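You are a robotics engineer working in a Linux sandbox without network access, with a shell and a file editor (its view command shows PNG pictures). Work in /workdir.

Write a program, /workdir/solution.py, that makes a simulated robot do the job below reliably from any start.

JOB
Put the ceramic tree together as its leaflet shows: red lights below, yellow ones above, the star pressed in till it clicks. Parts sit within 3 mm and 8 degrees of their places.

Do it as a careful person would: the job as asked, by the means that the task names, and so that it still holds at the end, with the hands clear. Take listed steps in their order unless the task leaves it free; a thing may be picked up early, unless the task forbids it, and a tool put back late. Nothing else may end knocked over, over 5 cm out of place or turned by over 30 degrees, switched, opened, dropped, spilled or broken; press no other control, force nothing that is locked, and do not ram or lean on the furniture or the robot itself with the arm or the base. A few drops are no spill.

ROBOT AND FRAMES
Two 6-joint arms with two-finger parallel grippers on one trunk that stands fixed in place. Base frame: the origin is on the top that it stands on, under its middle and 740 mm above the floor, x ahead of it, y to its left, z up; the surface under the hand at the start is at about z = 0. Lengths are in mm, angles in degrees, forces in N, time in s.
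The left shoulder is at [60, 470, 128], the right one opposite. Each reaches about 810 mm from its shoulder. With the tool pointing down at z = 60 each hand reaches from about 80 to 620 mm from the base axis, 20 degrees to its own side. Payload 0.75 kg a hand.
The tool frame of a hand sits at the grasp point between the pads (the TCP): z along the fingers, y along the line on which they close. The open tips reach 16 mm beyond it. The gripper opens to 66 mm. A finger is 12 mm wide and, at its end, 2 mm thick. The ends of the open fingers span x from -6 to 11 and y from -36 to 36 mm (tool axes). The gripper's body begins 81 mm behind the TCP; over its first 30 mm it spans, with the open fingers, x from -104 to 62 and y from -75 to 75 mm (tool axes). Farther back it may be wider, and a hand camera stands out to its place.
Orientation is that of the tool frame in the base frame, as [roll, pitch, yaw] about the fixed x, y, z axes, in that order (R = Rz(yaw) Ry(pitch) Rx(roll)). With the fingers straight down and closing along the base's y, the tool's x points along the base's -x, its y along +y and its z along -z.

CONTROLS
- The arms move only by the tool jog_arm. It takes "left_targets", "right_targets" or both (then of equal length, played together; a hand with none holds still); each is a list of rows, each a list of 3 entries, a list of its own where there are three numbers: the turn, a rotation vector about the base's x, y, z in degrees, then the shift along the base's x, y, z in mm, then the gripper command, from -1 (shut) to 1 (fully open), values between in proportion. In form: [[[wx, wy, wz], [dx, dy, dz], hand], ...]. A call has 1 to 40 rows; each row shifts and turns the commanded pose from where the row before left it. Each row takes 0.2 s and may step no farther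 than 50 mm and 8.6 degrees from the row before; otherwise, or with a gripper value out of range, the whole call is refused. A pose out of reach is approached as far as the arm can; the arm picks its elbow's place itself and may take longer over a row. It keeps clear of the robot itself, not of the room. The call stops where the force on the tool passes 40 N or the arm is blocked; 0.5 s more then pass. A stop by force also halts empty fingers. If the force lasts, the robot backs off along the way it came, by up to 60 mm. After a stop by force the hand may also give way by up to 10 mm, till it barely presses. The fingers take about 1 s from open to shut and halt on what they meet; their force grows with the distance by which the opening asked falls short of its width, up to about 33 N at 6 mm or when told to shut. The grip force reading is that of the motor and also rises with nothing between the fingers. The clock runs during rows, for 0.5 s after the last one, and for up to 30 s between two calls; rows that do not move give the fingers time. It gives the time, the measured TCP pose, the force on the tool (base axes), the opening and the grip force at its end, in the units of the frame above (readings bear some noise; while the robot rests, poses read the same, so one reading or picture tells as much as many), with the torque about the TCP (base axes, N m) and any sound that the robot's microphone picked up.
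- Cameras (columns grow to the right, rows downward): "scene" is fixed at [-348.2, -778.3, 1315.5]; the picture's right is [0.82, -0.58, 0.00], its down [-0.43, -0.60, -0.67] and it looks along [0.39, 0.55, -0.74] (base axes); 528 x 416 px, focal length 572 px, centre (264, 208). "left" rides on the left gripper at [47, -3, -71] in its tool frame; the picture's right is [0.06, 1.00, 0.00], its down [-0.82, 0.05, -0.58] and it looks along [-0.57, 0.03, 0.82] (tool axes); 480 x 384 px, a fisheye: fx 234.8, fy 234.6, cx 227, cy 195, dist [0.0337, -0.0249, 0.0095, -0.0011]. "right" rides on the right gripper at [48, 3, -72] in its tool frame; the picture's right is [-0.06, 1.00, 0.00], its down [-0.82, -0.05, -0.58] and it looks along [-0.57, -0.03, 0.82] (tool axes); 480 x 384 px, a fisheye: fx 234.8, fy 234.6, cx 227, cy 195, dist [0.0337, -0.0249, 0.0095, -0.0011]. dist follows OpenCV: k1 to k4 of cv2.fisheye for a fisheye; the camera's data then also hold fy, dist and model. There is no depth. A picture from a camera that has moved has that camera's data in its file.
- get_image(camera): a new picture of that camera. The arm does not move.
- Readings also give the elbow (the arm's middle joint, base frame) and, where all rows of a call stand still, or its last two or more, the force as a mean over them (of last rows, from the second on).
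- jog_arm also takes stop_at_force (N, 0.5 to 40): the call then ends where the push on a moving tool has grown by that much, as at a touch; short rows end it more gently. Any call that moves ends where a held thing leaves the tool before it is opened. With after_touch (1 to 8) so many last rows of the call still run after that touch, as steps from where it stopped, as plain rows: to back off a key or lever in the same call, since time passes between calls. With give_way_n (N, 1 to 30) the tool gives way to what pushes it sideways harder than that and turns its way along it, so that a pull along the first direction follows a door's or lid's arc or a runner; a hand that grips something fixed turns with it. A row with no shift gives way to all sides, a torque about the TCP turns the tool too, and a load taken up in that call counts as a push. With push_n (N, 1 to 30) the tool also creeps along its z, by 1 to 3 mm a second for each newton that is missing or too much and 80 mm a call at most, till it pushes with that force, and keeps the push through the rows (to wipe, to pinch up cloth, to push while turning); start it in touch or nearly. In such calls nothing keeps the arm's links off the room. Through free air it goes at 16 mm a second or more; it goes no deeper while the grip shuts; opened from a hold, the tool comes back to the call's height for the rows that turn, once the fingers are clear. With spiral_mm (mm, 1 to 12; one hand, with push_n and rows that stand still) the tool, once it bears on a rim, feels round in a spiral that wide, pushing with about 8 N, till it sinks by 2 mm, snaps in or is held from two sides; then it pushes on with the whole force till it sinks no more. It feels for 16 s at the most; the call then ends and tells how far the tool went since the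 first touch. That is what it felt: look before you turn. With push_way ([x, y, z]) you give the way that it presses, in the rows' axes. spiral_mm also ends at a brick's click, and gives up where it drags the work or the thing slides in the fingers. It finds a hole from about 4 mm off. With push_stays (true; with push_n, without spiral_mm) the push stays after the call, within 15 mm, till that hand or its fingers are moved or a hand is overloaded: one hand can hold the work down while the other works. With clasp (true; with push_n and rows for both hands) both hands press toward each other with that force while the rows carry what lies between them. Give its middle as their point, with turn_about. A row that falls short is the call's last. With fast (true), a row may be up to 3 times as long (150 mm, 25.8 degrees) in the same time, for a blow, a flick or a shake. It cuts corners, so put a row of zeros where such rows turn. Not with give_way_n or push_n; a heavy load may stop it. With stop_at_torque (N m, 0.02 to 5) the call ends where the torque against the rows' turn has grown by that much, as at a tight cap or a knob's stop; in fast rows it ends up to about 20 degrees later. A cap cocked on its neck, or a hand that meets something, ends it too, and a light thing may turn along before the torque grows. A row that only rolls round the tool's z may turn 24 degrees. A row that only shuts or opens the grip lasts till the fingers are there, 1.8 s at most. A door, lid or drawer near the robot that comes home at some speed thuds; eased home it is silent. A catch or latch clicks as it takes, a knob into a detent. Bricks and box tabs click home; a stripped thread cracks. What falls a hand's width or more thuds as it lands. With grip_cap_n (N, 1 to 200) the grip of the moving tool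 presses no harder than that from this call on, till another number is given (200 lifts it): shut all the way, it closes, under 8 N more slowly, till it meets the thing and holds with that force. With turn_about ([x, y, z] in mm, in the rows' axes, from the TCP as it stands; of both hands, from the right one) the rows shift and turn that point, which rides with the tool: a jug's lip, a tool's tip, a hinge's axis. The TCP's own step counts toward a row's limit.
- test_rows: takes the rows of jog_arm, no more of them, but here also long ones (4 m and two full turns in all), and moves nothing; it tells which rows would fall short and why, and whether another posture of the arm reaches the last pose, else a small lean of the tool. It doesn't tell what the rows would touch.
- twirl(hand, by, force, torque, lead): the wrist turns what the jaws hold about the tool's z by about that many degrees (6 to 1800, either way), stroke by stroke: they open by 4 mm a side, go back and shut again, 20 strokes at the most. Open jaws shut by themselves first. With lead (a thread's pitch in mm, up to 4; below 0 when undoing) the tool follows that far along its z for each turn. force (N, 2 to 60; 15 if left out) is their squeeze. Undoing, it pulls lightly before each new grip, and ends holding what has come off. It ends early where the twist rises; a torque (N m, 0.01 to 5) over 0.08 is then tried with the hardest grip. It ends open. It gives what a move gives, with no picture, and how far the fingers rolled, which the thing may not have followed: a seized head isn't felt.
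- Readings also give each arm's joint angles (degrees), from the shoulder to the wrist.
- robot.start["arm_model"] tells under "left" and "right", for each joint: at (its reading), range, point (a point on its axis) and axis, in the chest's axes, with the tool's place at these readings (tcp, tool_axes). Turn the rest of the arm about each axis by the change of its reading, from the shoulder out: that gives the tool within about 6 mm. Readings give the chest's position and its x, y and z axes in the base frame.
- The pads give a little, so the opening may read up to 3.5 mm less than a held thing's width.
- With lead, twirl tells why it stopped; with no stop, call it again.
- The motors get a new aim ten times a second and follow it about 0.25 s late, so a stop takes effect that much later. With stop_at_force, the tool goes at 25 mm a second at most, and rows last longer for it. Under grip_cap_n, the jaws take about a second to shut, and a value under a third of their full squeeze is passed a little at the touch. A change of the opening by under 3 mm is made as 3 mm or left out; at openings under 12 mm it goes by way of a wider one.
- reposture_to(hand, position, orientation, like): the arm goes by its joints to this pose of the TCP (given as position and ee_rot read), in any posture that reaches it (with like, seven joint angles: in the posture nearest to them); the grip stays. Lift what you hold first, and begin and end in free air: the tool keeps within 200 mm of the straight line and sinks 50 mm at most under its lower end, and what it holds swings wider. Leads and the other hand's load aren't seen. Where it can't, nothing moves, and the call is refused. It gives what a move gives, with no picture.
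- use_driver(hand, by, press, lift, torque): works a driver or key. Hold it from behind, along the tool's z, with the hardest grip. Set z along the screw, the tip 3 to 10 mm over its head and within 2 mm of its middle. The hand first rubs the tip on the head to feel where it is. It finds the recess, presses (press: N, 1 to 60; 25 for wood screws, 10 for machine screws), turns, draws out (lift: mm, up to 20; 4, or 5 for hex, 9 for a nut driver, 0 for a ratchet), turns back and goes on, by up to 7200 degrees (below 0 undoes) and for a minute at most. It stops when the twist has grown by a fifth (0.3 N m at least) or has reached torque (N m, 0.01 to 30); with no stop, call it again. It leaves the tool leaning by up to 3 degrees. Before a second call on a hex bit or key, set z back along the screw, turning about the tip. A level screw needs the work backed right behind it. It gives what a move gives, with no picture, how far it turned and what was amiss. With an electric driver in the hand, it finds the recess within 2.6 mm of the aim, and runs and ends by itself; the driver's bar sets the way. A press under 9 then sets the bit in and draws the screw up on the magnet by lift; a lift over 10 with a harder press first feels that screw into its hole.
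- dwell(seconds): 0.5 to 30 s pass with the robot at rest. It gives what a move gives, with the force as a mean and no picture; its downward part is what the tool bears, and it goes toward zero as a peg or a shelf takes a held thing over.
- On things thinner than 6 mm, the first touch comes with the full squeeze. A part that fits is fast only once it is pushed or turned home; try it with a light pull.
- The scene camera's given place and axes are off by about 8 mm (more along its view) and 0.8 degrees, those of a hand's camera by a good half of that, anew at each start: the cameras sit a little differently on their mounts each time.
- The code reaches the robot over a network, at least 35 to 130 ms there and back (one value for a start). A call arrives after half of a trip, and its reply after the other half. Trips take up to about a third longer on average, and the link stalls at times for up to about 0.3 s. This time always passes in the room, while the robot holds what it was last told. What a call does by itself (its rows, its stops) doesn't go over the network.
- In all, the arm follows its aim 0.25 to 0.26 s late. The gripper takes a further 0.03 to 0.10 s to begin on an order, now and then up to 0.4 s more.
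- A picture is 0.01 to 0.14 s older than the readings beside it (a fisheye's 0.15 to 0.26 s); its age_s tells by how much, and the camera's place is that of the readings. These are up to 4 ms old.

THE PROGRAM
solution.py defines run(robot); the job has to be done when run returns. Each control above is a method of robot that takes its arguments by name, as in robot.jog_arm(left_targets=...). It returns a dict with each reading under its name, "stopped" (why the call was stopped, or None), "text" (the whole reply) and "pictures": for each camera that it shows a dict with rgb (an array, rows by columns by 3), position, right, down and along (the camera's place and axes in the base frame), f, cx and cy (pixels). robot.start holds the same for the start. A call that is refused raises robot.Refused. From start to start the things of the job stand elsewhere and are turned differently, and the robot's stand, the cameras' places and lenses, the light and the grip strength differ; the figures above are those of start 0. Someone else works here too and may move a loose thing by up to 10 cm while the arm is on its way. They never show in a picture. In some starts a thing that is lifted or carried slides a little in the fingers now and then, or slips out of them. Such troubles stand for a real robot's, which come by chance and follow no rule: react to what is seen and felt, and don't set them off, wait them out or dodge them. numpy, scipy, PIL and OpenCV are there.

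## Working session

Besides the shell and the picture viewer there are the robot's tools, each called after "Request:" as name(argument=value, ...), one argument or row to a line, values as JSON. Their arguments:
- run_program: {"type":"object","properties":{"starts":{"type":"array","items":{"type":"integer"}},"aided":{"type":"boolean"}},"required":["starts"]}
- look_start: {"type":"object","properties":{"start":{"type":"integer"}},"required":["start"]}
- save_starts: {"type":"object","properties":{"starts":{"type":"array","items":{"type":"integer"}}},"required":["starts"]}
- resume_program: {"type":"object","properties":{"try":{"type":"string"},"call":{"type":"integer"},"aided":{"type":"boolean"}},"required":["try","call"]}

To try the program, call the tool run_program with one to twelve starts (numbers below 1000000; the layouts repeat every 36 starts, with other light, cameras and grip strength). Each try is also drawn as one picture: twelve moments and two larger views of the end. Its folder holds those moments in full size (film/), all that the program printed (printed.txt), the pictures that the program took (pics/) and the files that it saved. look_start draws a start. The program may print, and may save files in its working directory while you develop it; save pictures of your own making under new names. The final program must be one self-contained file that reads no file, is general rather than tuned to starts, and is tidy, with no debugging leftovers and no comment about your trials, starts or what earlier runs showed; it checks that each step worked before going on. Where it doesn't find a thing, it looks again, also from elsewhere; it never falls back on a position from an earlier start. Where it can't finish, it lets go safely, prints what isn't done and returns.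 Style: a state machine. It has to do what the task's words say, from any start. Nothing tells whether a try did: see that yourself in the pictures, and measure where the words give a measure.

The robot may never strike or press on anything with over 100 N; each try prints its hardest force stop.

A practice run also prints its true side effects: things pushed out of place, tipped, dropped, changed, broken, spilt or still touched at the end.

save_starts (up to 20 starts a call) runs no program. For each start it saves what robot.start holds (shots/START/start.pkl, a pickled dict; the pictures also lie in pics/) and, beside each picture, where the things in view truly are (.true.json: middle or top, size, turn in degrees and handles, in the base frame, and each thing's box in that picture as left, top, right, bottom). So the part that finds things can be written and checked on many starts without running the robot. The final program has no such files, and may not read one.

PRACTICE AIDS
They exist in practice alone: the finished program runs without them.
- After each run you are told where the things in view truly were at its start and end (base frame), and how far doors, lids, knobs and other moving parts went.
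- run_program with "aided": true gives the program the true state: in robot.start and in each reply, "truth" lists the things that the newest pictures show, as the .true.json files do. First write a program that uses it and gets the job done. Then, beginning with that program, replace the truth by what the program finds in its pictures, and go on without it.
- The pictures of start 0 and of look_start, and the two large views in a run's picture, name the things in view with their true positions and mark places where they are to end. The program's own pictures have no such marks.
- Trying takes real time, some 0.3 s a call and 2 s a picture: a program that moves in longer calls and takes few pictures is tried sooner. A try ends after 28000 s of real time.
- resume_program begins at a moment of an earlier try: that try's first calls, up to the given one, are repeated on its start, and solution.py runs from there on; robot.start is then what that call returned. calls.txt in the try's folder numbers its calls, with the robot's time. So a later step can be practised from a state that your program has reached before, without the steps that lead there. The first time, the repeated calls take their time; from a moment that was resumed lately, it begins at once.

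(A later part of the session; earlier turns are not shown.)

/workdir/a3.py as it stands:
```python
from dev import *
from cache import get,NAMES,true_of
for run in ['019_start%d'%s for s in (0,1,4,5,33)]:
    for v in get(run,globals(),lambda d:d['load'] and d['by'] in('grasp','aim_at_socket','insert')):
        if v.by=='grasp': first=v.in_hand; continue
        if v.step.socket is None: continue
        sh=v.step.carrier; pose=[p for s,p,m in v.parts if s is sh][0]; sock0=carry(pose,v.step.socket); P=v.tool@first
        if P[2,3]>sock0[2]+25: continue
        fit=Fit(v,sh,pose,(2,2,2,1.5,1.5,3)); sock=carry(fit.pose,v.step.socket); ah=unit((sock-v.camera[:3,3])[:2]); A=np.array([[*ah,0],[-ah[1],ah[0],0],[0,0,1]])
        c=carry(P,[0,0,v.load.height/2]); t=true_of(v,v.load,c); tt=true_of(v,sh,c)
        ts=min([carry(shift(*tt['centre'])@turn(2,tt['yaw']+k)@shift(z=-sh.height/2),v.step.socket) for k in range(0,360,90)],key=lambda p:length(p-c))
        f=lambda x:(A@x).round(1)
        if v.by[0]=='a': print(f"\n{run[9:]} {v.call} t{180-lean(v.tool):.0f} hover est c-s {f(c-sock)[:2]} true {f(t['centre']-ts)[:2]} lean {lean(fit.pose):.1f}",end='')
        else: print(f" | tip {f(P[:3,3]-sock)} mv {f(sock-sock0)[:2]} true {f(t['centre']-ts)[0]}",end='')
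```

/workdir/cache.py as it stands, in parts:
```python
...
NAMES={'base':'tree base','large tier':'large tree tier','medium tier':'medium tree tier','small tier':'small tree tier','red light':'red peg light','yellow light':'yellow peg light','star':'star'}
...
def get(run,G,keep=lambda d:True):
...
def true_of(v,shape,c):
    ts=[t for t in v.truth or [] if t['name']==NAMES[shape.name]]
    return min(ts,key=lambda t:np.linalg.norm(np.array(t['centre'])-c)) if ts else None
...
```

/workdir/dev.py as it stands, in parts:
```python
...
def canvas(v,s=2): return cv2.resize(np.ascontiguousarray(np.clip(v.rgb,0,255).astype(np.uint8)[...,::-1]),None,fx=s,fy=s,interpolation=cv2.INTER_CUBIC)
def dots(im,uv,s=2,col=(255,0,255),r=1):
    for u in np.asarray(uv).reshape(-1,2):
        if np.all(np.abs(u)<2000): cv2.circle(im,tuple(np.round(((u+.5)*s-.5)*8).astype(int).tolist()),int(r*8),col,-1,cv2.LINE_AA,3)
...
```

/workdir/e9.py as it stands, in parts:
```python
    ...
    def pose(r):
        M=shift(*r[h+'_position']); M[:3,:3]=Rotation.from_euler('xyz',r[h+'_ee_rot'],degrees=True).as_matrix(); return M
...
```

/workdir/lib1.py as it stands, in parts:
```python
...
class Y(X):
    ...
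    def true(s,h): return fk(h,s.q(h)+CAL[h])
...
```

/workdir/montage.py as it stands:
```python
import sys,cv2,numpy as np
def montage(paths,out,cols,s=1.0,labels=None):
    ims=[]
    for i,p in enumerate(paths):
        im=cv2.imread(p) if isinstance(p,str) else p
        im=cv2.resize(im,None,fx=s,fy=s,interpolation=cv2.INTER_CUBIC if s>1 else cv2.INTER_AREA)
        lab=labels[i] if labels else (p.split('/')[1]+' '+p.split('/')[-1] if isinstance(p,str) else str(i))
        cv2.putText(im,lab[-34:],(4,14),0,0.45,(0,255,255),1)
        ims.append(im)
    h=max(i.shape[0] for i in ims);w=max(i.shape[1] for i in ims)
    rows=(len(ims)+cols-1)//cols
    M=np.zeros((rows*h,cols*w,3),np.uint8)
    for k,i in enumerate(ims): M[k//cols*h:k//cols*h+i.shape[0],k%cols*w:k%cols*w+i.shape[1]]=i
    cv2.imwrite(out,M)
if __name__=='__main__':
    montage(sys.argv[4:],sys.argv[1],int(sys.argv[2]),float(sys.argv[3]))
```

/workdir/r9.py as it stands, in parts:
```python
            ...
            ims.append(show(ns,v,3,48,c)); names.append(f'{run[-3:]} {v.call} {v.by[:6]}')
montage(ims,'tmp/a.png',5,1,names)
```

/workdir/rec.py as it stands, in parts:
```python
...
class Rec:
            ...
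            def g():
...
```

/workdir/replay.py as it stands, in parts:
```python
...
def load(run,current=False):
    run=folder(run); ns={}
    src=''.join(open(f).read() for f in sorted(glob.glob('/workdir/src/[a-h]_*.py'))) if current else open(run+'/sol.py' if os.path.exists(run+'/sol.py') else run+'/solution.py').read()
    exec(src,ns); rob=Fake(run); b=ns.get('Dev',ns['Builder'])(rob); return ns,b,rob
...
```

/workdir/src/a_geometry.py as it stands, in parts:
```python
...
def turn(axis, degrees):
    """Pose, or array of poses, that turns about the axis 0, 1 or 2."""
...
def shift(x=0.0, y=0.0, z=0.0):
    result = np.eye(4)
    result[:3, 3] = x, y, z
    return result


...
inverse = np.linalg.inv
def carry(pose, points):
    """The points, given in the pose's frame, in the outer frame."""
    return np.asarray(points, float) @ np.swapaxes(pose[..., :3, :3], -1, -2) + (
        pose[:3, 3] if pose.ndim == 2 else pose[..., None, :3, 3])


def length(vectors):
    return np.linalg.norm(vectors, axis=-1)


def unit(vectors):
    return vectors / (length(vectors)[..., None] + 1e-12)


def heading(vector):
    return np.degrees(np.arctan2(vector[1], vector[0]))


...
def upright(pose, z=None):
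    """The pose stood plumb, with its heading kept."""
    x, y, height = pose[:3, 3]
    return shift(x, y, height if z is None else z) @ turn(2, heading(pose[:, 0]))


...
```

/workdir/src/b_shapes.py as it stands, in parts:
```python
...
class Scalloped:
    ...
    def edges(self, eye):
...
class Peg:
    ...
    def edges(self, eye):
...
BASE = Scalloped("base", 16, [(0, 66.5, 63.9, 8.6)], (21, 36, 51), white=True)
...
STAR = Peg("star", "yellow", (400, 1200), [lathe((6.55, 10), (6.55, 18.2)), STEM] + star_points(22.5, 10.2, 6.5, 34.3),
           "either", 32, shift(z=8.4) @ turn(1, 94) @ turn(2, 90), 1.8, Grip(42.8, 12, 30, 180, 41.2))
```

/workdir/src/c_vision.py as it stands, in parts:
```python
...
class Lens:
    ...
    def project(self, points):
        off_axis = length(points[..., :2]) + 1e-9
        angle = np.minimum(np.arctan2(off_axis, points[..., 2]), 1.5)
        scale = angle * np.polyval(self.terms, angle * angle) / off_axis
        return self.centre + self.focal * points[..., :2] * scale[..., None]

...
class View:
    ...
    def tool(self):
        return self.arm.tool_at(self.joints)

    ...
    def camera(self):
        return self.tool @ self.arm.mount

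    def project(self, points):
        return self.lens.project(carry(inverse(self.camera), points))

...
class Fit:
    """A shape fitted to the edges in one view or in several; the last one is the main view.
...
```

```bash
cd /workdir; export OMP_NUM_THREADS=1 OPENBLAS_NUM_THREADS=1; python3 a3.py 2>&1 | cut -c1-230 | head -70; python3 - <<'E'
import json,glob
t=json.load(open(glob.glob('/workdir/shots/0/pics/*scene*.true.json')[0]))
for x in (t if isinstance(t,list) else t.get('things',t))[:8]: print(x)
E
```

```text
0 84 t1 hover est c-s [ 2.4 -0.4] true [3.9 0. ] lean 1.8 | tip [-1.2  0.1 -4.4] mv [ 0.3 -0.2] true 1.0 | tip [-1.1 -0.  -7.3] mv [-0.1 -0.1] true 1.0
0 121 t0 hover est c-s [ 4.1 -1.3] true [ 4.9 -2. ] lean 0.2 | tip [-0.8 -1.  -3.9] mv [ 0.2 -0.6] true 1.2 | tip [-1.  -0.3 -7.6] mv [ 0.3 -0.3] true 0.4
0 157 t28 hover est c-s [-0.1 -0. ] true [ 2.9 -0.6] lean 0.8 | tip [-2.2 -0.2 -4.3] mv [0.  0.5] true -0.1 | tip [-2.  -0.4 -7.3] mv [-0.1  0.2] true 0.9
0 195 t10 hover est c-s [-0.7 -0.7] true [ 0.6 -1.6] lean 1.4 | tip [-0.9 -1.1 -3.3] mv [-0.1  0.2] true 0.8
0 212 t12 hover est c-s [-0.6  0.3] true [-0.2 -0.1] lean 1.6 | tip [-0.8  0.3 -7.2] mv [0.3 0.2] true 0.8 | tip [-1.   0.4 -9.6] mv [-0.5  0.8] true 0.9
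0 280 t11 hover est c-s [ 8.9 -0.6] true [ 9.7 -0.5] lean 0.2 | tip [-1.2 -0.  -4.6] mv [0.6 0.3] true 0.1 | tip [-0.8 -0.2 -7.6] mv [0.6 0.3] true 0.1
0 315 t30 hover est c-s [0.1 1.1] true [1.5 1.3] lean 0.5 | tip [-0.4 -0.  -4.9] mv [ 0.3 -0.2] true 1.3 | tip [-0.6 -0.3 -8.5] mv [ 0.5 -0.3] true 1.3
0 349 t29 hover est c-s [ 0.2 -0.2] true [ 2.2 -0.2] lean 0.4 | tip [-1.  -0.5 -5.5] mv [1.  0.5] true 1.9
0 362 t25 hover est c-s [ 1.3 -0.3] true [2.1 0.3] lean 0.9 | tip [-1.1  0.3 -6.3] mv [0.8 0. ] true 2.9 | tip [ -1.5  -0.1 -10. ] mv [1.6 0.5] true 2.9
0 399 t26 hover est c-s [ 0.9 -0.3] true [ 2.8 -0.6] lean 0.7 | tip [-1.1 -1.4  1.3] mv [-2.5  2.3] true 4.5
0 414 t27 hover est c-s [ 1.  -0.4] true [ 2.7 -1. ] lean 0.5 | tip [-1.3 -0.7 -5.4] mv [1.  1.1] true 0.7
0 431 t28 hover est c-s [ 0.1 -0.9] true [ 2.  -0.6] lean 0.3 | tip [-1.4 -0.  -7.1] mv [0.3 0.4] true 0.7 | tip [ -1.5  -0.  -11. ] mv [0.2 0.5] true 0.7
0 508 t63 hover est c-s [ 4.  -0.2] true [4.5 0.2] lean 0.4 | tip [-1.5  0.6 -4.8] mv [ 0.8 -0.1] true 0.0 | tip [-1.1  0.2 -7.5] mv [0.9 0. ] true 0.0
1 84 t19 hover est c-s [-0.1  0.2] true [1.4 0.2] lean 0.5 | tip [-0.9  0.3 -5.2] mv [0.5 0.4] true 0.6 | tip [-0.8 -0.1 -7.6] mv [0.5 0.3] true 0.1
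1 117 t1 hover est c-s [ 3.2 -0.1] true [ 4.7 -1.2] lean 0.6 | tip [-1.  -0.6 -3.8] mv [0.1 0.2] true 0.5 | tip [-1.  -0.7 -7.2] mv [0.2 0.2] true 0.5
1 152 t0 hover est c-s [ 4.6 -0.1] true [5.  0.3] lean 0.6 | tip [-0.5 -0.5 -5.2] mv [0.9 0. ] true -0.8 | tip [-0.5 -0.4 -7.4] mv [0.8 0.2] true -0.8
1 190 t40 hover est c-s [-0.9 -0.4] true [ 0.3 -1.2] lean 0.2 | tip [-1.5  0.5 -3.2] mv [0.1 0.5] true -1.0 | tip [-1.1  0.  -9.1] mv [0.  0.9] true -0.1
1 260 t12 hover est c-s [-0.   0.3] true [-0.1  0.6] lean 0.1 | tip [-0.1 -0.2 -4.2] mv [-0. -0.] true -0.1 | tip [-0.2  0.  -8.2] mv [-0.3 -0. ] true -0.1
1 294 t37 hover est c-s [-0.5 -0. ] true [ 2.3 -1. ] lean 0.7 | tip [-2.3 -0.  -3.3] mv [ 0.6 -0.1] true 2.1 | tip [-2.4 -0.  -7.8] mv [0.7 0. ] true 2.1
1 329 t28 hover est c-s [ 0.1 -0. ] true [ 2.3 -1. ] lean 0.5 | tip [-1.1  0.6 -4.7] mv [ 0.9 -0.1] true 2.1 | tip [-1.5  0.6 -8.7] mv [ 1.  -0.3] true 1.1
1 375 t30 hover est c-s [0.4 0.2] true [3.  0.3] lean 0.9 | tip [-2.1 -0.1 -5.8] mv [ 0.5 -0.2] true 1.1 | tip [ -2.5  -0.2 -10.1] mv [0.7 0.2] true 1.1
1 447 t78 hover est c-s [-0.3  0.5] true [1.8 1.3] lean 1.1 | tip [-0.1 -1.1  4.4] mv [0.2 0.4] true 2.2
1 465 t78 hover est c-s [ 0.4 -0.6] true [ 2.2 -0.1] lean 0.8 | tip [-0.2  0.2  1.5] mv [0.5 0.2] true 2.2
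1 480 t78 hover est c-s [-0.4  1. ] true [1.3 0.4] lean 1.0 | tip [-2.4  0.2 -3.8] mv [0.4 0.5] true -0.5 | tip [-2.4  0.2 -3.6] mv [0.5 0.4] true -0.9
1 497 t78 hover est c-s [-0.8 -1.8] true [ 1.2 -1.9] lean 1.0 | tip [-0.7  0.6  1.5] mv [ 0.2 -0.4] true 0.4
1 515 t78 hover est c-s [-0.  -0.3] true [ 1.8 -0.9] lean 1.0 | tip [0.5 0.3 1.6] mv [ 0.4 -0. ] true 2.2
1 529 t78 hover est c-s [-0.4  0.7] true [1.3 0.4] lean 1.1 | tip [-2.8 -0.3 -6.2] mv [-0.4  0.4] true -0.5 | tip [-2.5 -0.2 -7.2] mv [-0.2  0.1] true 0.5
4 80 t11 hover est c-s [ 0.9 -0.2] true [ 1.6 -0.2] lean 0.3 | tip [-0.3 -0.1 -6.1] mv [0.2 0.4] true 0.3 | tip [-0.4 -0.1 -8.4] mv [0.2 0.2] true 0.3
4 114 t11 hover est c-s [0.3 0.2] true [2.3 0.6] lean 0.1 | tip [-0.3 -0.3 -3.4] mv [0.1 0.3] true 0.3 | tip [-0.5 -0.4 -7.7] mv [0.1 0.3] true 0.3
4 146 t2 hover est c-s [ 3.8 -0.1] true [ 5.6 -0.7] lean 1.1 | tip [ 0.9 -0.9 -0. ] mv [-2.1  0.4] true 2.9
4 159 t2 hover est c-s [ 3.9 -0.7] true [ 5.6 -1.2] lean 1.6 | tip [-0.6  0.1 -3.6] mv [ 0.1 -0.3] true 0.3 | tip [-0.8 -0.  -7.8] mv [ 0.2 -0.5] true 0.3
4 216 t41 hover est c-s [-0.   0.1] true [ 1.3 -0.1] lean 0.0 | tip [-1.7  0.2 -2.9] mv [-0.2 -0.3] true 0.7 | tip [-1.5  0.5 -7.2] mv [-0.3 -0.5] true 0.7
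4 285 t1 hover est c-s [ 3.6 -1.2] true [ 4.7 -1.8] lean 1.4 | tip [-1.2  0.4 -4.1] mv [ 0.  -0.2] true 0.1 | tip [-1.   0.2 -8.4] mv [0.2 0. ] true 1.0
4 321 t30 hover est c-s [ 0.  -0.9] true [ 0.9 -0.6] lean 0.8 | tip [-1.  -0.5 -4.8] mv [ 0.  -0.2] true 1.4 | tip [-1.1 -0.6 -7.8] mv [ 0.1 -0. ] true 1.4
4 357 t11 hover est c-s [ 8.  -0.1] true [ 8.1 -0.9] lean 0.1 | tip [-0.7  0.2 -4. ] mv [0.1 0.1] true -0.4 | tip [-0.7 -0.  -7.8] mv [-0.1 -0.3] true -0.4
4 394 t40 hover est c-s [-0.8  0.4] true [1.4 0.4] lean 0.3 | tip [-1.4  0.6 -4.5] mv [-0.2  0.4] true 1.9 | tip [-1.5  0.6 -7.5] mv [-0.4  0.5] true 1.9
4 480 t79 hover est c-s [-1.3  0.2] true [1.3 0.4] lean 0.9 | tip [-2.3 -0.8 -3.6] mv [1.1 0.1] true 0.9 | tip [-2.4 -0.7 -6.7] mv [1.4 0.1] true 0.0
5 84 t1 hover est c-s [ 4.2 -0.3] true [4.2 0.6] lean 0.4 | tip [ 0.   0.5 -4.8] mv [ 0.5 -0.2] true -0.8 | tip [ 0.4  0.  -8.8] mv [ 0.4 -0.3] true -0.0
5 117 t1 hover est c-s [ 5.2 -0.7] true [ 6.1 -0. ] lean 0.3 | tip [-0.1 -0.2 -3.4] mv [-0.1  0.1] true 0.0 | tip [-0.1 -0.2 -7.5] mv [-0.2  0.3] true 0.0
5 151 t13 hover est c-s [ 8.5 -0.1] true [8.9 0.8] lean 0.4 | tip [-0.   0.5 -3.8] mv [ 0.1 -0.1] true -0.2 | tip [ 0.2  0.2 -7.6] mv [-0.1 -0.2] true -0.2
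5 191 t30 hover est c-s [0.1 0.6] true [0.2 1.4] lean 0.4 | tip [-1.3 -0.2 -3.6] mv [0.3 0.3] true 0.2 | tip [-1.2 -0.2 -8.2] mv [-0.1  0.3] true 0.2
33 83 t18 hover est c-s [0.1 0.4] true [3.4 0.5] lean 0.5 | tip [-2.1  0.2 -4.4] mv [0.3 0.6] true 1.2 | tip [-2.1  0.2 -6.7] mv [0.5 0.3] true 0.8
33 121 t60 hover est c-s [ 4.4 -0.6] true [ 6.8 -0.6] lean 0.9 | tip [-1.3 -0.7 -3. ] mv [ 0.3 -0.2] true 0.5 | tip [-1.4 -0.6 -6.7] mv [ 0.4 -0.3] true 0.5
33 154 t36 hover est c-s [-0.5 -0.4] true [ 3.2 -1.8] lean 0.1 | tip [-3.5 -0.1 -2.6] mv [ 0.  -0.1] true 0.6 | tip [-3.6 -0.  -5.9] mv [0.1 0.1] true 0.6
33 188 t20 hover est c-s [ 0.2 -0.9] true [ 1.  -0.8] lean 0.2 | tip [-0.5 -0.4 -5.6] mv [-0.4  0.2] true 0.2 | tip [-0.8 -0.6 -8. ] mv [-0.4  0.2] true -0.3
33 256 t28 hover est c-s [0.4 0. ] true [ 3.6 -0.6] lean 0.9 | tip [2.4 0.5 0.7] mv [-2.  1.] true 6.4
33 274 t26 hover est c-s [ 0.8 -0.6] true [ 3.2 -0.5] lean 1.2 | tip [-1.2 -0.2 -4.3] mv [ 0.8 -0.3] true 3.3 | tip [-1.6 -0.1 -8.3] mv [1.  0.1] true 1.4
33 306 t27 hover est c-s [-0.  -0.6] true [4.2 0.3] lean 0.9 | tip [-3.2 -0.3 -6. ] mv [0.5 0.5] true 1.4 | tip [-3.9 -0.5 -9. ] mv [0.9 0.2] true 1.4
33 343 t10 hover est c-s [0.3 0.3] true [1.4 0.1] lean 0.4 | tip [-1.1 -0.1 -3.5] mv [ 0.2 -0.5] true 0.0
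33 360 t7 hover est c-s [ 5.9 -0.1] true [ 7.2 -0.3] lean 0.4 | tip [-1.1  0.1 -7.7] mv [2.6 0.3] true 0.8 | tip [  1.7  -1.1 -10. ] mv [1.7 0.8] true 0.7
33 411 t29 hover est c-s [0.4 0.4] true [3.7 0.4] lean 0.7 | tip [-2.7  0.  -4.2] mv [0.3 0. ] true 2.2 | tip [-3.2  0.1 -7.5] mv [ 0.5 -0.2] true 1.7
33 535 t64 hover est c-s [ 4.1 -0.4] true [ 5.1 -0.1] lean 0.3 | tip [-1.1 -0.1 -4.9] mv [ 1.3 -0.1] true 1.0 | tip [-1.7  0.2 -7. ] mv [1.5 0.3] true -0.2
{'name': 'tree base', 'centre': [267.0, 178.0, 26.0], 'size': [131.0, 131.0, 51.0], 'yaw': -175.0, 'tilt': 0, 'foot_top_z': [0.0, 51.0], 'box': [219, 212, 263, 246]}
{'name': 'large tree tier', 'centre': [236.0, 376.0, 33.0], 'size': [178.0, 178.0, 65.0], 'yaw': 165.0, 'tilt': 0, 'foot_top_z': [0.0, 65.0], 'box': [169, 173, 227, 217]}
{'name': 'red peg light', 'centre': [445.0, -100.0, 19.0], 'size': [12.0, 12.0, 38.0], 'yaw': -40.0, 'tilt': 0, 'foot_top_z': [0.0, 38.0]}
{'name': 'red peg light', 'centre': [415.0, 118.0, 19.0], 'size': [12.0, 12.0, 38.0], 'yaw': 44.0, 'tilt': 0, 'foot_top_z': [0.0, 38.0]}
{'name': 'red peg light', 'centre': [453.0, 125.0, 19.0], 'size': [12.0, 12.0, 38.0], 'yaw': -145.0, 'tilt': 0, 'foot_top_z': [0.0, 38.0]}
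{'name': 'red peg light', 'centre': [360.0, -64.0, 19.0], 'size': [12.0, 12.0, 38.0], 'yaw': 163.0, 'tilt': 0, 'foot_top_z': [0.0, 38.0]}
{'name': 'medium tree tier', 'centre': [487.0, 23.0, 31.0], 'size': [126.0, 126.0, 61.0], 'yaw': -89.0, 'tilt': 0, 'foot_top_z': [0.0, 61.0], 'box': [307, 213, 351, 245]}
{'name': 'yellow peg light', 'centre': [198.0, 6.0, 19.0], 'size': [12.0, 12.0, 38.0], 'yaw': 15.0, 'tilt': 0, 'foot_top_z': [0.0, 38.0]}
```

```bash
cd /workdir; export OMP_NUM_THREADS=1 OPENBLAS_NUM_THREADS=1; cat > a4.py <<'E'
from dev import *
from cache import get,NAMES,true_of
for run in ['019_start%d'%s for s in (0,1,4,5,33)]:
    rows={}; pegs={}
    for v in get(run,globals()):
        if v.load and v.by=='grasp' and isinstance(v.load,Peg):
            c=carry(v.tool@v.in_hand,[0,0,v.load.height/2]); t=true_of(v,v.load,c)
            if t: pegs.setdefault(v.arm.side,[]).append(c[2]-t['centre'][2])
        for sh,p,m in v.parts:
            if not isinstance(sh,Scalloped) or sh is BASE: continue
            d=length(carry(p,sh.middle)-v.camera[:3,3])
            if d>330: continue
            f=Fit(v,sh,p,(4,4,6,2,2,4))
            if f.quality<0.85 or f.share_seen<0.5: continue
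            t=true_of(v,sh,p[:3,3])
            if not t or t['tilt']>0: continue
            z0={'large tier':(0,36),'medium tier':(0,86),'small tier':(0,132)}[sh.name]; z=min(z0,key=lambda z:abs(z-p[2,3]))
            rows.setdefault((v.arm.side,sh.name[:3],z),[]).append((v.camera[2,3]-z,f.pose[2,3]-z))
    print(run,{k:(np.round(np.mean(x),1),len(x)) for k,x in pegs.items()})
    for k,r in sorted(rows.items()):
        r=np.array(r); print('  ',k,' '.join(f"{a}-{b}:{r[(r[:,0]>=a)&(r[:,0]<b),1].mean():.1f}±{r[(r[:,0]>=a)&(r[:,0]<b),1].std():.1f}({((r[:,0]>=a)&(r[:,0]<b)).sum()})" for a,b in ((0,130),(130,170),(170,220),(220,330)) if ((r[:,0]>=a)&(r[:,0]<b)).any()))
E
python3 a4.py
```

```text
019_start0 {'left': (np.float64(-0.2), 7), 'right': (np.float64(-0.4), 2)}
   ('left', 'lar', 0) 170-220:-0.5±0.0(1)
   ('left', 'lar', 36) 0-130:-0.5±0.0(1) 130-170:-0.5±0.0(1) 170-220:-0.7±0.1(2)
   ('left', 'med', 0) 130-170:-0.0±0.6(6) 170-220:-0.4±0.0(1)
   ('left', 'med', 86) 0-130:0.3±0.4(5) 130-170:0.4±0.5(9) 170-220:0.2±0.1(2)
   ('left', 'sma', 0) 130-170:-0.3±0.9(8) 170-220:-0.6±0.5(6) 220-330:0.9±0.7(3)
   ('left', 'sma', 132) 0-130:-0.4±0.3(17) 130-170:-0.3±0.6(33) 170-220:1.5±0.8(21)
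   ('right', 'lar', 36) 0-130:-0.2±0.0(1) 130-170:0.4±0.9(2)
   ('right', 'med', 0) 0-130:-2.4±0.0(1)
   ('right', 'sma', 0) 130-170:-0.4±0.1(3)
   ('right', 'sma', 132) 0-130:0.4±0.0(1) 170-220:-0.5±0.3(3) 220-330:0.6±0.0(1)
019_start1 {'left': (np.float64(-0.2), 7), 'right': (np.float64(-0.3), 2)}
   ('left', 'lar', 0) 170-220:-0.4±0.0(1)
   ('left', 'lar', 36) 0-130:-0.2±0.2(4) 170-220:-0.4±0.0(1)
   ('left', 'med', 0) 130-170:0.4±0.9(2) 170-220:0.1±0.0(1)
   ('left', 'med', 86) 0-130:0.5±0.4(9) 130-170:0.4±0.4(5)
   ('left', 'sma', 0) 0-130:-0.9±0.1(4) 130-170:-0.6±1.1(7) 170-220:0.2±1.0(6)
   ('left', 'sma', 132) 0-130:1.2±0.8(10) 130-170:0.3±0.4(11) 170-220:0.2±0.6(11)
   ('right', 'lar', 36) 0-130:1.3±0.1(3)
   ('right', 'sma', 0) 130-170:-0.1±0.6(2)
   ('right', 'sma', 132) 0-130:0.4±0.0(1) 130-170:0.3±0.2(8) 170-220:0.7±0.4(13)
019_start4 {'left': (np.float64(-0.7), 8), 'right': (np.float64(-1.4), 1)}
   ('left', 'lar', 0) 170-220:-0.8±0.0(1)
   ('left', 'lar', 36) 170-220:-0.8±0.0(1)
   ('left', 'med', 0) 130-170:0.1±0.8(9) 170-220:0.4±1.0(2)
   ('left', 'med', 86) 0-130:0.5±0.4(9) 130-170:-0.1±0.1(5) 170-220:-0.1±0.1(4)
   ('left', 'sma', 0) 0-130:-0.6±0.3(2) 130-170:-0.4±0.7(17) 170-220:-0.1±0.9(12) 220-330:0.3±0.5(7)
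   ('left', 'sma', 132) 170-220:-0.8±0.0(1)
   ('right', 'sma', 132) 0-130:0.9±0.0(1) 130-170:-0.2±0.0(2) 170-220:-0.0±0.2(3)
019_start5 {'left': (np.float64(0.1), 3), 'right': (np.float64(0.1), 1)}
   ('left', 'lar', 0) 170-220:0.0±0.3(2)
   ('left', 'lar', 36) 0-130:-0.8±0.0(1) 130-170:-1.1±0.0(1) 170-220:-0.6±0.1(3)
   ('left', 'sma', 0) 130-170:-0.6±0.1(4) 170-220:-0.5±0.2(5) 220-330:0.8±0.0(1)
   ('right', 'lar', 36) 0-130:0.4±0.0(1) 130-170:-1.0±0.0(1)
   ('right', 'med', 0) 130-170:-0.0±0.0(1) 170-220:0.3±0.0(1)
   ('right', 'sma', 0) 130-170:-0.3±0.2(2) 170-220:-0.1±0.2(2)
019_start33 {'left': (np.float64(-1.3), 9), 'right': (np.float64(0.3), 1)}
   ('left', 'lar', 0) 170-220:-0.8±0.0(1)
   ('left', 'lar', 36) 0-130:-0.7±0.3(3) 130-170:-1.7±0.0(1) 170-220:-1.2±0.0(1)
   ('left', 'med', 0) 0-130:-0.6±0.1(2) 130-170:-0.9±1.0(4) 170-220:-1.0±0.5(4)
   ('left', 'med', 86) 0-130:-0.5±0.3(7) 130-170:-0.1±0.5(12)
   ('left', 'sma', 0) 0-130:-0.1±0.1(2) 130-170:-0.2±0.1(4) 170-220:0.2±0.7(14) 220-330:0.9±0.5(5)
   ('left', 'sma', 132) 0-130:-0.5±0.0(1) 130-170:-0.4±1.4(7) 170-220:-0.6±0.8(4)
```

```bash
cd /workdir; export OMP_NUM_THREADS=1 OPENBLAS_NUM_THREADS=1; cat > a5.py <<'E'
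from dev import *
from cache import get,NAMES,true_of
ims=[]
for run,calls in (('019_start33',(154,306,411)),('019_start5',(191,)),('019_start0',(315,157))):
    for v in get(run,globals(),lambda d:d['load'] and d['by'] in('grasp','aim_at_socket')):
        if v.by=='grasp': g=v; continue
        if v.call not in calls: continue
        for w in (g,v):
            P=w.tool@g.in_hand; im=canvas(w,5); E,_=w.load.edges((inverse(P)@w.camera)[:3,3]); u=w.project(carry(P,E)); dots(im,u,5,(255,255,0),1.2)
            c=u.mean(0).astype(int); im=im[(c[1]-50)*5:(c[1]+45)*5,(c[0]-25)*5:(c[0]+25)*5].copy(); cv2.putText(im,f"{run[9:]} {w.call}",(2,15),0,.5,(255,255,255)); ims.append(im)
cv2.imwrite('tmp/a.png',np.vstack([np.hstack(ims[0::2]),np.hstack(ims[1::2])]))
E
python3 a5.py
```

```text
(no output)
```

View /workdir/tmp/a.png

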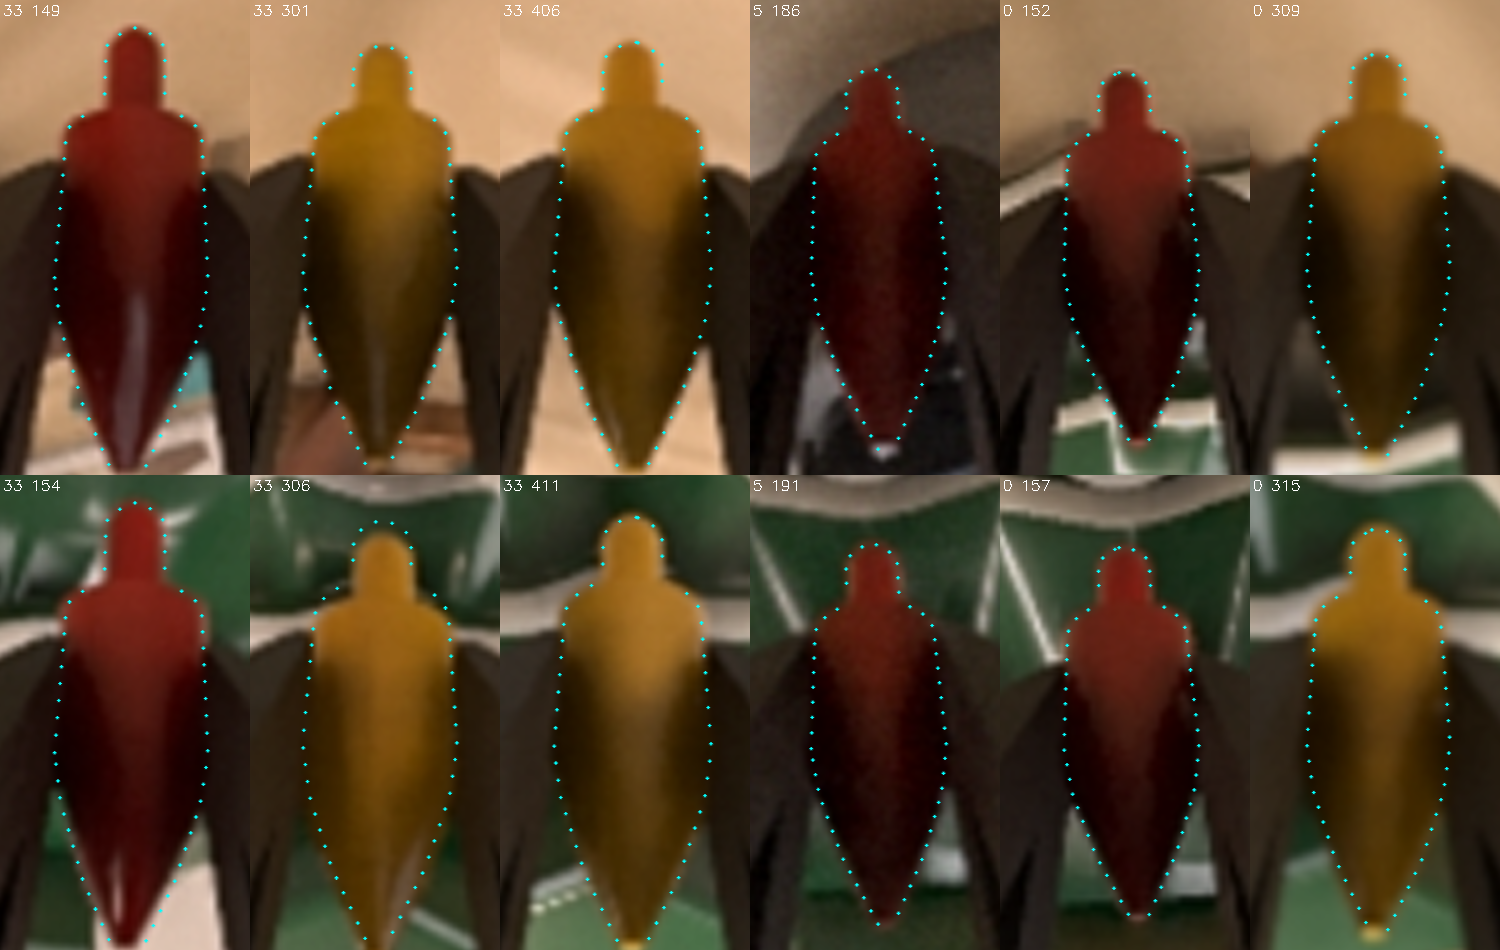

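```bash
cd /workdir; export OMP_NUM_THREADS=1 OPENBLAS_NUM_THREADS=1; cat > a6.py <<'E'
from dev import *
from cache import get,NAMES,true_of
import copy
OUT=[]
for run in ['019_start%d'%s for s in (0,1,4,5,33)]:
    for v in get(run,globals(),lambda d:d['load'] and d['by'] in('grasp','aim_at_socket','insert')):
        if v.step.socket is None: continue
        if v.by=='grasp': g=v; h=None; continue
        if v.by[0]=='a': h=v; n=0; continue
        sh=v.step.carrier; pose=[p for s,p,m in v.parts if s is sh][0]; sock0=carry(pose,v.step.socket); P=v.tool@g.in_hand
        if P[2,3]>sock0[2]+25 or h is None: continue
        fit=Fit(v,sh,pose,(2,2,2,1.5,1.5,3)); sock=carry(fit.pose,v.step.socket); ah=unit((sock-v.camera[:3,3])[:2]); A=np.array([[*ah,0],[-ah[1],ah[0],0],[0,0,1]])
        tip=A@(P[:3,3]-sock); n+=1
        if tip[2]>-6 : continue
        d=sock-v.camera[:3,3]; slope=length(d[:2])/-d[2]; s=f"{run[9:]:2} {v.call} {v.load.name[:3]} slope {slope:.1f} bias {tip[0]:5.1f} |"
        for w in (g,h):
            f=Fit(w,w.load,w.tool@g.in_hand,(5,0.7,5,1.5,0.3,2.5),(4,3,2,2),mask=w.hand_mask,yaw=heading(w.tool[:,1])-90)
            m=A@((v.tool@inverse(w.tool)@f.pose)[:3,3]-P[:3,3]); s+=f" {m[0]:5.1f} {m[2]:5.1f} q{f.quality:.2f} |"
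        print(s)
E
python3 a6.py
```

```text
0  95 red slope 0.5 bias  -1.1 |  -0.3   0.4 q0.92 |   0.0   0.1 q0.92 |
0  131 red slope 0.5 bias  -1.0 |   0.2  -0.3 q0.92 |   0.7  -0.5 q1.00 |
0  167 red slope 1.3 bias  -2.0 |   0.5  -0.4 q1.00 |   0.6  -0.5 q1.00 |
0  221 red slope 0.7 bias  -0.8 |  -0.1   0.1 q0.96 |  -0.1   2.8 q1.00 |
0  224 red slope 0.7 bias  -1.0 |  -0.1   0.1 q0.96 |  -0.1   2.8 q1.00 |
0  290 yel slope 0.3 bias  -0.8 |  -0.4   1.3 q0.93 |  -0.4   1.1 q0.81 |
0  324 yel slope 1.4 bias  -0.6 |   0.2  -0.2 q0.90 |  -0.9   0.6 q0.90 |
0  369 yel slope 1.1 bias  -1.1 |   0.2  -0.2 q0.97 |  -0.4   1.7 q0.90 |
0  371 yel slope 1.2 bias  -1.5 |   0.2  -0.2 q0.97 |  -0.4   1.7 q0.90 |
0  439 yel slope 1.2 bias  -1.4 |  -0.2   0.2 q0.97 |   0.8   2.2 q1.00 |
0  441 yel slope 1.3 bias  -1.5 |  -0.2   0.2 q0.97 |   0.8   2.2 q1.00 |
0  520 sta slope 0.6 bias  -1.1 |   0.6  -0.9 q0.93 |  -0.6   0.8 q0.90 |
1  94 red slope 1.0 bias  -0.8 |   0.1  -0.1 q0.93 |   0.0   0.0 q0.96 |
1  129 red slope 0.5 bias  -1.0 |  -0.6   0.9 q0.79 |  -0.5   0.9 q0.79 |
1  163 red slope 0.5 bias  -0.5 |  -0.1   0.2 q0.94 |  -0.1   0.3 q0.94 |
1  200 red slope 2.0 bias  -1.1 |   0.1  -0.0 q0.84 |   0.2  -0.3 q0.97 |
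1  270 yel slope 0.7 bias  -0.2 |  -0.2   0.2 q0.73 |  -0.8   0.8 q0.86 |
1  303 yel slope 1.8 bias  -2.4 |   0.4  -0.2 q0.92 |   1.1  -0.5 q0.89 |
1  339 yel slope 1.2 bias  -1.5 |   0.3  -0.2 q0.79 |  -0.0  -0.2 q0.81 |
1  385 yel slope 1.3 bias  -2.5 |   0.1  -0.1 q0.97 |   0.3   1.7 q0.88 |
1  538 sta slope 0.8 bias  -2.8 |   0.2  -0.2 q0.99 |   0.1  -0.2 q0.93 |
1  543 sta slope 0.8 bias  -2.5 |   0.2  -0.2 q0.99 |   0.2  -0.2 q0.93 |
4  88 red slope 0.8 bias  -0.3 |   0.0   0.0 q0.95 |   0.4  -0.3 q0.86 |
4  90 red slope 0.8 bias  -0.4 |   0.0   0.0 q0.95 |   0.4  -0.3 q0.86 |
4  123 red slope 0.8 bias  -0.5 |   0.1  -0.1 q0.86 |  -0.4   0.5 q0.90 |
4  168 red slope 0.5 bias  -0.8 |   0.0   0.1 q0.87 |   0.8  -0.9 q0.87 |
4  225 red slope 2.0 bias  -1.5 |   0.8  -0.4 q1.00 |   0.8  -0.6 q0.92 |
4  294 yel slope 0.6 bias  -1.0 |   0.5  -0.5 q1.00 |   0.6  -0.3 q0.93 |
4  331 yel slope 1.4 bias  -1.1 |   0.3  -0.1 q0.69 |   0.3  -0.4 q0.94 |
4  368 yel slope 0.4 bias  -0.7 |  -0.2   0.6 q0.92 |   0.2  -0.3 q0.92 |
4  408 yel slope 1.9 bias  -1.5 |   0.8  -0.5 q0.97 |  -0.3   0.0 q0.83 |
4  493 sta slope 0.8 bias  -2.4 |   1.4  -1.3 q0.96 |  -0.6   0.9 q0.76 |
5  93 red slope 0.5 bias   0.4 |   0.0   0.0 q0.00 |  -0.2  -0.8 q0.77 |
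5  126 red slope 0.4 bias  -0.1 |  -0.2   0.4 q0.92 |   0.1  -0.0 q0.86 |
5  161 red slope 0.2 bias   0.2 |  -0.0   0.0 q0.86 |  -0.1   0.4 q0.92 |
5  202 red slope 1.4 bias  -1.2 |   0.4  -0.3 q0.93 |  -0.1   0.1 q1.00 |
33 97 red slope 0.9 bias  -2.1 |   0.4  -0.3 q1.00 |   0.8  -0.8 q0.84 |
33 130 red slope 0.6 bias  -1.4 |   0.5  -0.6 q0.88 |   1.2  -0.6 q0.94 |
33 198 red slope 0.9 bias  -0.8 |  -0.3   0.2 q0.73 |  -0.9   0.9 q0.96 |
33 283 yel slope 1.1 bias  -1.6 |   0.8  -0.7 q0.90 |  -0.4   0.4 q0.94 |
33 316 yel slope 1.2 bias  -3.2 |   1.1  -0.9 q0.87 |   1.1   1.0 q0.83 |
33 318 yel slope 1.2 bias  -3.9 |   1.1  -0.9 q0.87 |   1.1   1.0 q0.83 |
33 372 yel slope 0.7 bias  -1.1 |   0.2  -0.1 q0.81 |  -0.1   0.1 q0.86 |
33 375 yel slope 0.7 bias   1.7 |   0.1  -0.1 q0.81 |  -0.1   0.1 q0.86 |
33 420 yel slope 1.1 bias  -3.2 |   0.5  -0.4 q0.97 |   1.1  -0.8 q0.94 |
33 545 sta slope 0.5 bias  -1.7 |   0.1  -0.1 q0.98 |   0.1  -0.1 q0.90 |
```

```bash
cd /workdir; export OMP_NUM_THREADS=1 OPENBLAS_NUM_THREADS=1; cat > a7.py <<'E'
from dev import *
from cache import get,NAMES,true_of
for run in ['019_start%d'%s for s in (0,1,4,33)]:
    for v in get(run,globals(),lambda d:d['by'] in('grasp','aim_at_socket','insert')):
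        if v.step.socket is None or v.step.shape is STAR: continue
        if v.by=='grasp' and not v.load: pre=v; continue
        if v.by=='grasp':
            g=v; h=None; ah=unit(((v.tool@v.in_hand)[:3,3]-v.camera[:3,3])[:2]); dx=(carry(v.tool@v.in_hand,v.load.middle)-carry(v.tool@v.before,v.load.middle))[:2]@ah
            c=carry(v.tool@v.in_hand,[0,0,19]); t=true_of(v,v.load,c); e=np.array(t['centre'])-c; ge=f"grasp dx {dx:4.1f} true-est ah {e[:2]@ah:4.1f} z {e[2]:4.1f}"; continue
        if v.by[0]=='a': h=v; continue
        sh=v.step.carrier; pose=[p for s,p,m in v.parts if s is sh][0]; sock0=carry(pose,v.step.socket); P=v.tool@g.in_hand
        if P[2,3]>sock0[2]+25 or h is None: continue
        fit=Fit(v,sh,pose,(2,2,2,1.5,1.5,3)); sock=carry(fit.pose,v.step.socket); ah=unit((sock-v.camera[:3,3])[:2]); A=np.array([[*ah,0],[-ah[1],ah[0],0],[0,0,1]])
        tip=A@(P[:3,3]-sock)
        if tip[2]>-5.8 : continue
        d=sock-v.camera[:3,3]; slope=length(d[:2])/-d[2]; s=f"{run[9:]:2} {v.call} {v.load.name[:3]} sl {slope:.1f} bias {tip[0]:5.1f} | {ge} |"
        f=Fit(h,sh,upright(pose),(4,4,4,3,3,3)); tt=true_of(h,sh,sock); hs=carry(f.pose,v.step.socket)
        ts=min([carry(shift(*tt['centre'])@turn(2,tt['yaw']+k)@shift(z=-sh.height/2),v.step.socket) for k in range(0,360,90)],key=lambda p:length(p-hs))
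        c=carry(h.tool@g.in_hand,[0,0,19]); e=A@(np.array(true_of(h,v.load,c)['centre'])-c); es=A@(ts-hs)
        print(s,f"hover lean ah {np.degrees(f.pose[:2,2]@ah):4.1f} true-est light {e[0]:4.1f} {e[2]:4.1f} socket {es[0]:4.1f} {es[2]:4.1f}"); h=None
E
python3 a7.py
```

```text
0  95 red sl 0.5 bias  -1.1 | grasp dx -0.5 true-est ah  5.3 z -0.1 | hover lean ah  1.8 true-est light  2.5 -1.0 socket  1.0 -0.3
0  131 red sl 0.5 bias  -1.0 | grasp dx -0.7 true-est ah -1.7 z  0.6 | hover lean ah -0.1 true-est light -3.9 -0.7 socket -4.7  0.8
0  167 red sl 1.3 bias  -2.0 | grasp dx  0.2 true-est ah  3.0 z  0.5 | hover lean ah  0.9 true-est light  2.0 -0.7 socket -1.0 -0.5
0  221 red sl 0.7 bias  -0.8 | grasp dx  0.5 true-est ah  2.7 z  0.8 | hover lean ah  1.6 true-est light -5.1  2.9 socket -5.5  0.6
0  290 yel sl 0.3 bias  -0.8 | grasp dx  0.0 true-est ah -1.4 z  0.4 | hover lean ah -0.1 true-est light  5.3 -0.5 socket  4.6  0.4
0  324 yel sl 1.4 bias  -0.6 | grasp dx -0.3 true-est ah  1.6 z  0.3 | hover lean ah  0.5 true-est light -1.7  0.4 socket -3.2 -0.5
0  369 yel sl 1.1 bias  -1.1 | grasp dx  0.4 true-est ah  4.7 z  0.6 | hover lean ah  0.9 true-est light  4.8  1.3 socket  4.0 -0.1
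0  439 yel sl 1.2 bias  -1.4 | grasp dx -0.7 true-est ah -4.9 z -0.2 | hover lean ah  0.1 true-est light -1.1  3.0 socket -3.0  0.2
1  94 red sl 1.0 bias  -0.8 | grasp dx  0.0 true-est ah 10.7 z  0.8 | hover lean ah  0.5 true-est light  7.9 -0.7 socket  6.3  0.9
1  129 red sl 0.5 bias  -1.0 | grasp dx -0.1 true-est ah  7.2 z -0.5 | hover lean ah  0.1 true-est light -2.5 -0.7 socket -4.0 -0.3
1  163 red sl 0.5 bias  -0.5 | grasp dx -1.0 true-est ah -3.2 z -0.1 | hover lean ah -0.6 true-est light -5.4 -0.7 socket -5.9  0.1
1  200 red sl 2.0 bias  -1.1 | grasp dx  0.1 true-est ah -4.4 z -0.1 | hover lean ah -0.2 true-est light  3.5 -1.0 socket  2.3 -0.7
1  270 yel sl 0.7 bias  -0.2 | grasp dx -0.1 true-est ah  6.1 z  0.5 | hover lean ah -0.1 true-est light -2.1 -0.1 socket -2.0  0.1
1  303 yel sl 1.8 bias  -2.4 | grasp dx  0.0 true-est ah  7.8 z  0.9 | hover lean ah  0.7 true-est light  8.2 -0.1 socket  5.4 -0.5
1  339 yel sl 1.2 bias  -1.5 | grasp dx  0.8 true-est ah -5.6 z  0.2 | hover lean ah  0.5 true-est light -1.3 -0.2 socket -3.5 -0.1
1  385 yel sl 1.3 bias  -2.5 | grasp dx -0.7 true-est ah -1.3 z  0.3 | hover lean ah  0.8 true-est light -4.5  2.0 socket -7.1 -0.6
4  88 red sl 0.8 bias  -0.3 | grasp dx  1.0 true-est ah  0.7 z  0.9 | hover lean ah  0.3 true-est light  0.4  0.5 socket -0.3  1.9
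4  123 red sl 0.8 bias  -0.5 | grasp dx -0.1 true-est ah  2.1 z  0.2 | hover lean ah  0.1 true-est light  1.8 -0.0 socket -0.2  1.3
4  168 red sl 0.5 bias  -0.8 | grasp dx -0.2 true-est ah -0.3 z  0.8 | hover lean ah  1.6 true-est light  0.7 -0.5 socket -1.1 -0.1
4  225 red sl 2.0 bias  -1.5 | grasp dx  1.5 true-est ah  1.8 z  1.4 | hover lean ah  0.1 true-est light  1.7  0.5 socket  0.4  0.8
4  294 yel sl 0.6 bias  -1.0 | grasp dx  0.0 true-est ah -0.1 z  0.1 | hover lean ah  1.5 true-est light  0.4 -0.6 socket -0.8 -0.3
4  331 yel sl 1.4 bias  -1.1 | grasp dx  1.5 true-est ah  1.6 z  1.7 | hover lean ah  0.8 true-est light  0.5  0.7 socket -0.4 -0.1
4  368 yel sl 0.4 bias  -0.7 | grasp dx -0.3 true-est ah  1.4 z  0.1 | hover lean ah -0.1 true-est light  0.3 -0.3 socket  0.2  0.6
4  408 yel sl 1.9 bias  -1.5 | grasp dx  1.1 true-est ah  1.6 z  0.9 | hover lean ah  0.3 true-est light  0.7  0.6 socket -1.6 -0.4
33 97 red sl 0.9 bias  -2.1 | grasp dx -0.7 true-est ah  2.9 z  1.4 | hover lean ah  0.5 true-est light -4.3 -1.4 socket -7.7  2.0
33 130 red sl 0.6 bias  -1.4 | grasp dx  0.5 true-est ah -1.7 z  0.8 | hover lean ah  0.9 true-est light  0.6  0.2 socket -1.8  0.2
33 163 red sl 1.6 bias  -3.6 | grasp dx  0.4 true-est ah -1.5 z  2.3 | hover lean ah  0.1 true-est light -2.8 -0.7 socket -6.5  1.0
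33 198 red sl 0.9 bias  -0.8 | grasp dx  0.2 true-est ah  4.8 z  2.6 | hover lean ah  0.3 true-est light  1.6  1.2 socket  0.7  1.4
33 283 yel sl 1.1 bias  -1.6 | grasp dx  0.5 true-est ah  0.2 z  1.3 | hover lean ah  1.2 true-est light -4.7 -0.2 socket -7.1 -0.3
33 316 yel sl 1.2 bias  -3.2 | grasp dx  0.1 true-est ah -1.1 z  2.1 | hover lean ah  0.9 true-est light  0.3  1.1 socket -3.9  0.6
33 372 yel sl 0.7 bias  -1.1 | grasp dx  0.3 true-est ah  7.3 z  0.7 | hover lean ah  0.4 true-est light -6.5  0.6 socket -7.8  1.4
33 420 yel sl 1.1 bias  -3.2 | grasp dx -0.5 true-est ah  5.6 z  0.7 | hover lean ah  0.7 true-est light  4.9 -0.2 socket  1.6 -0.0
```

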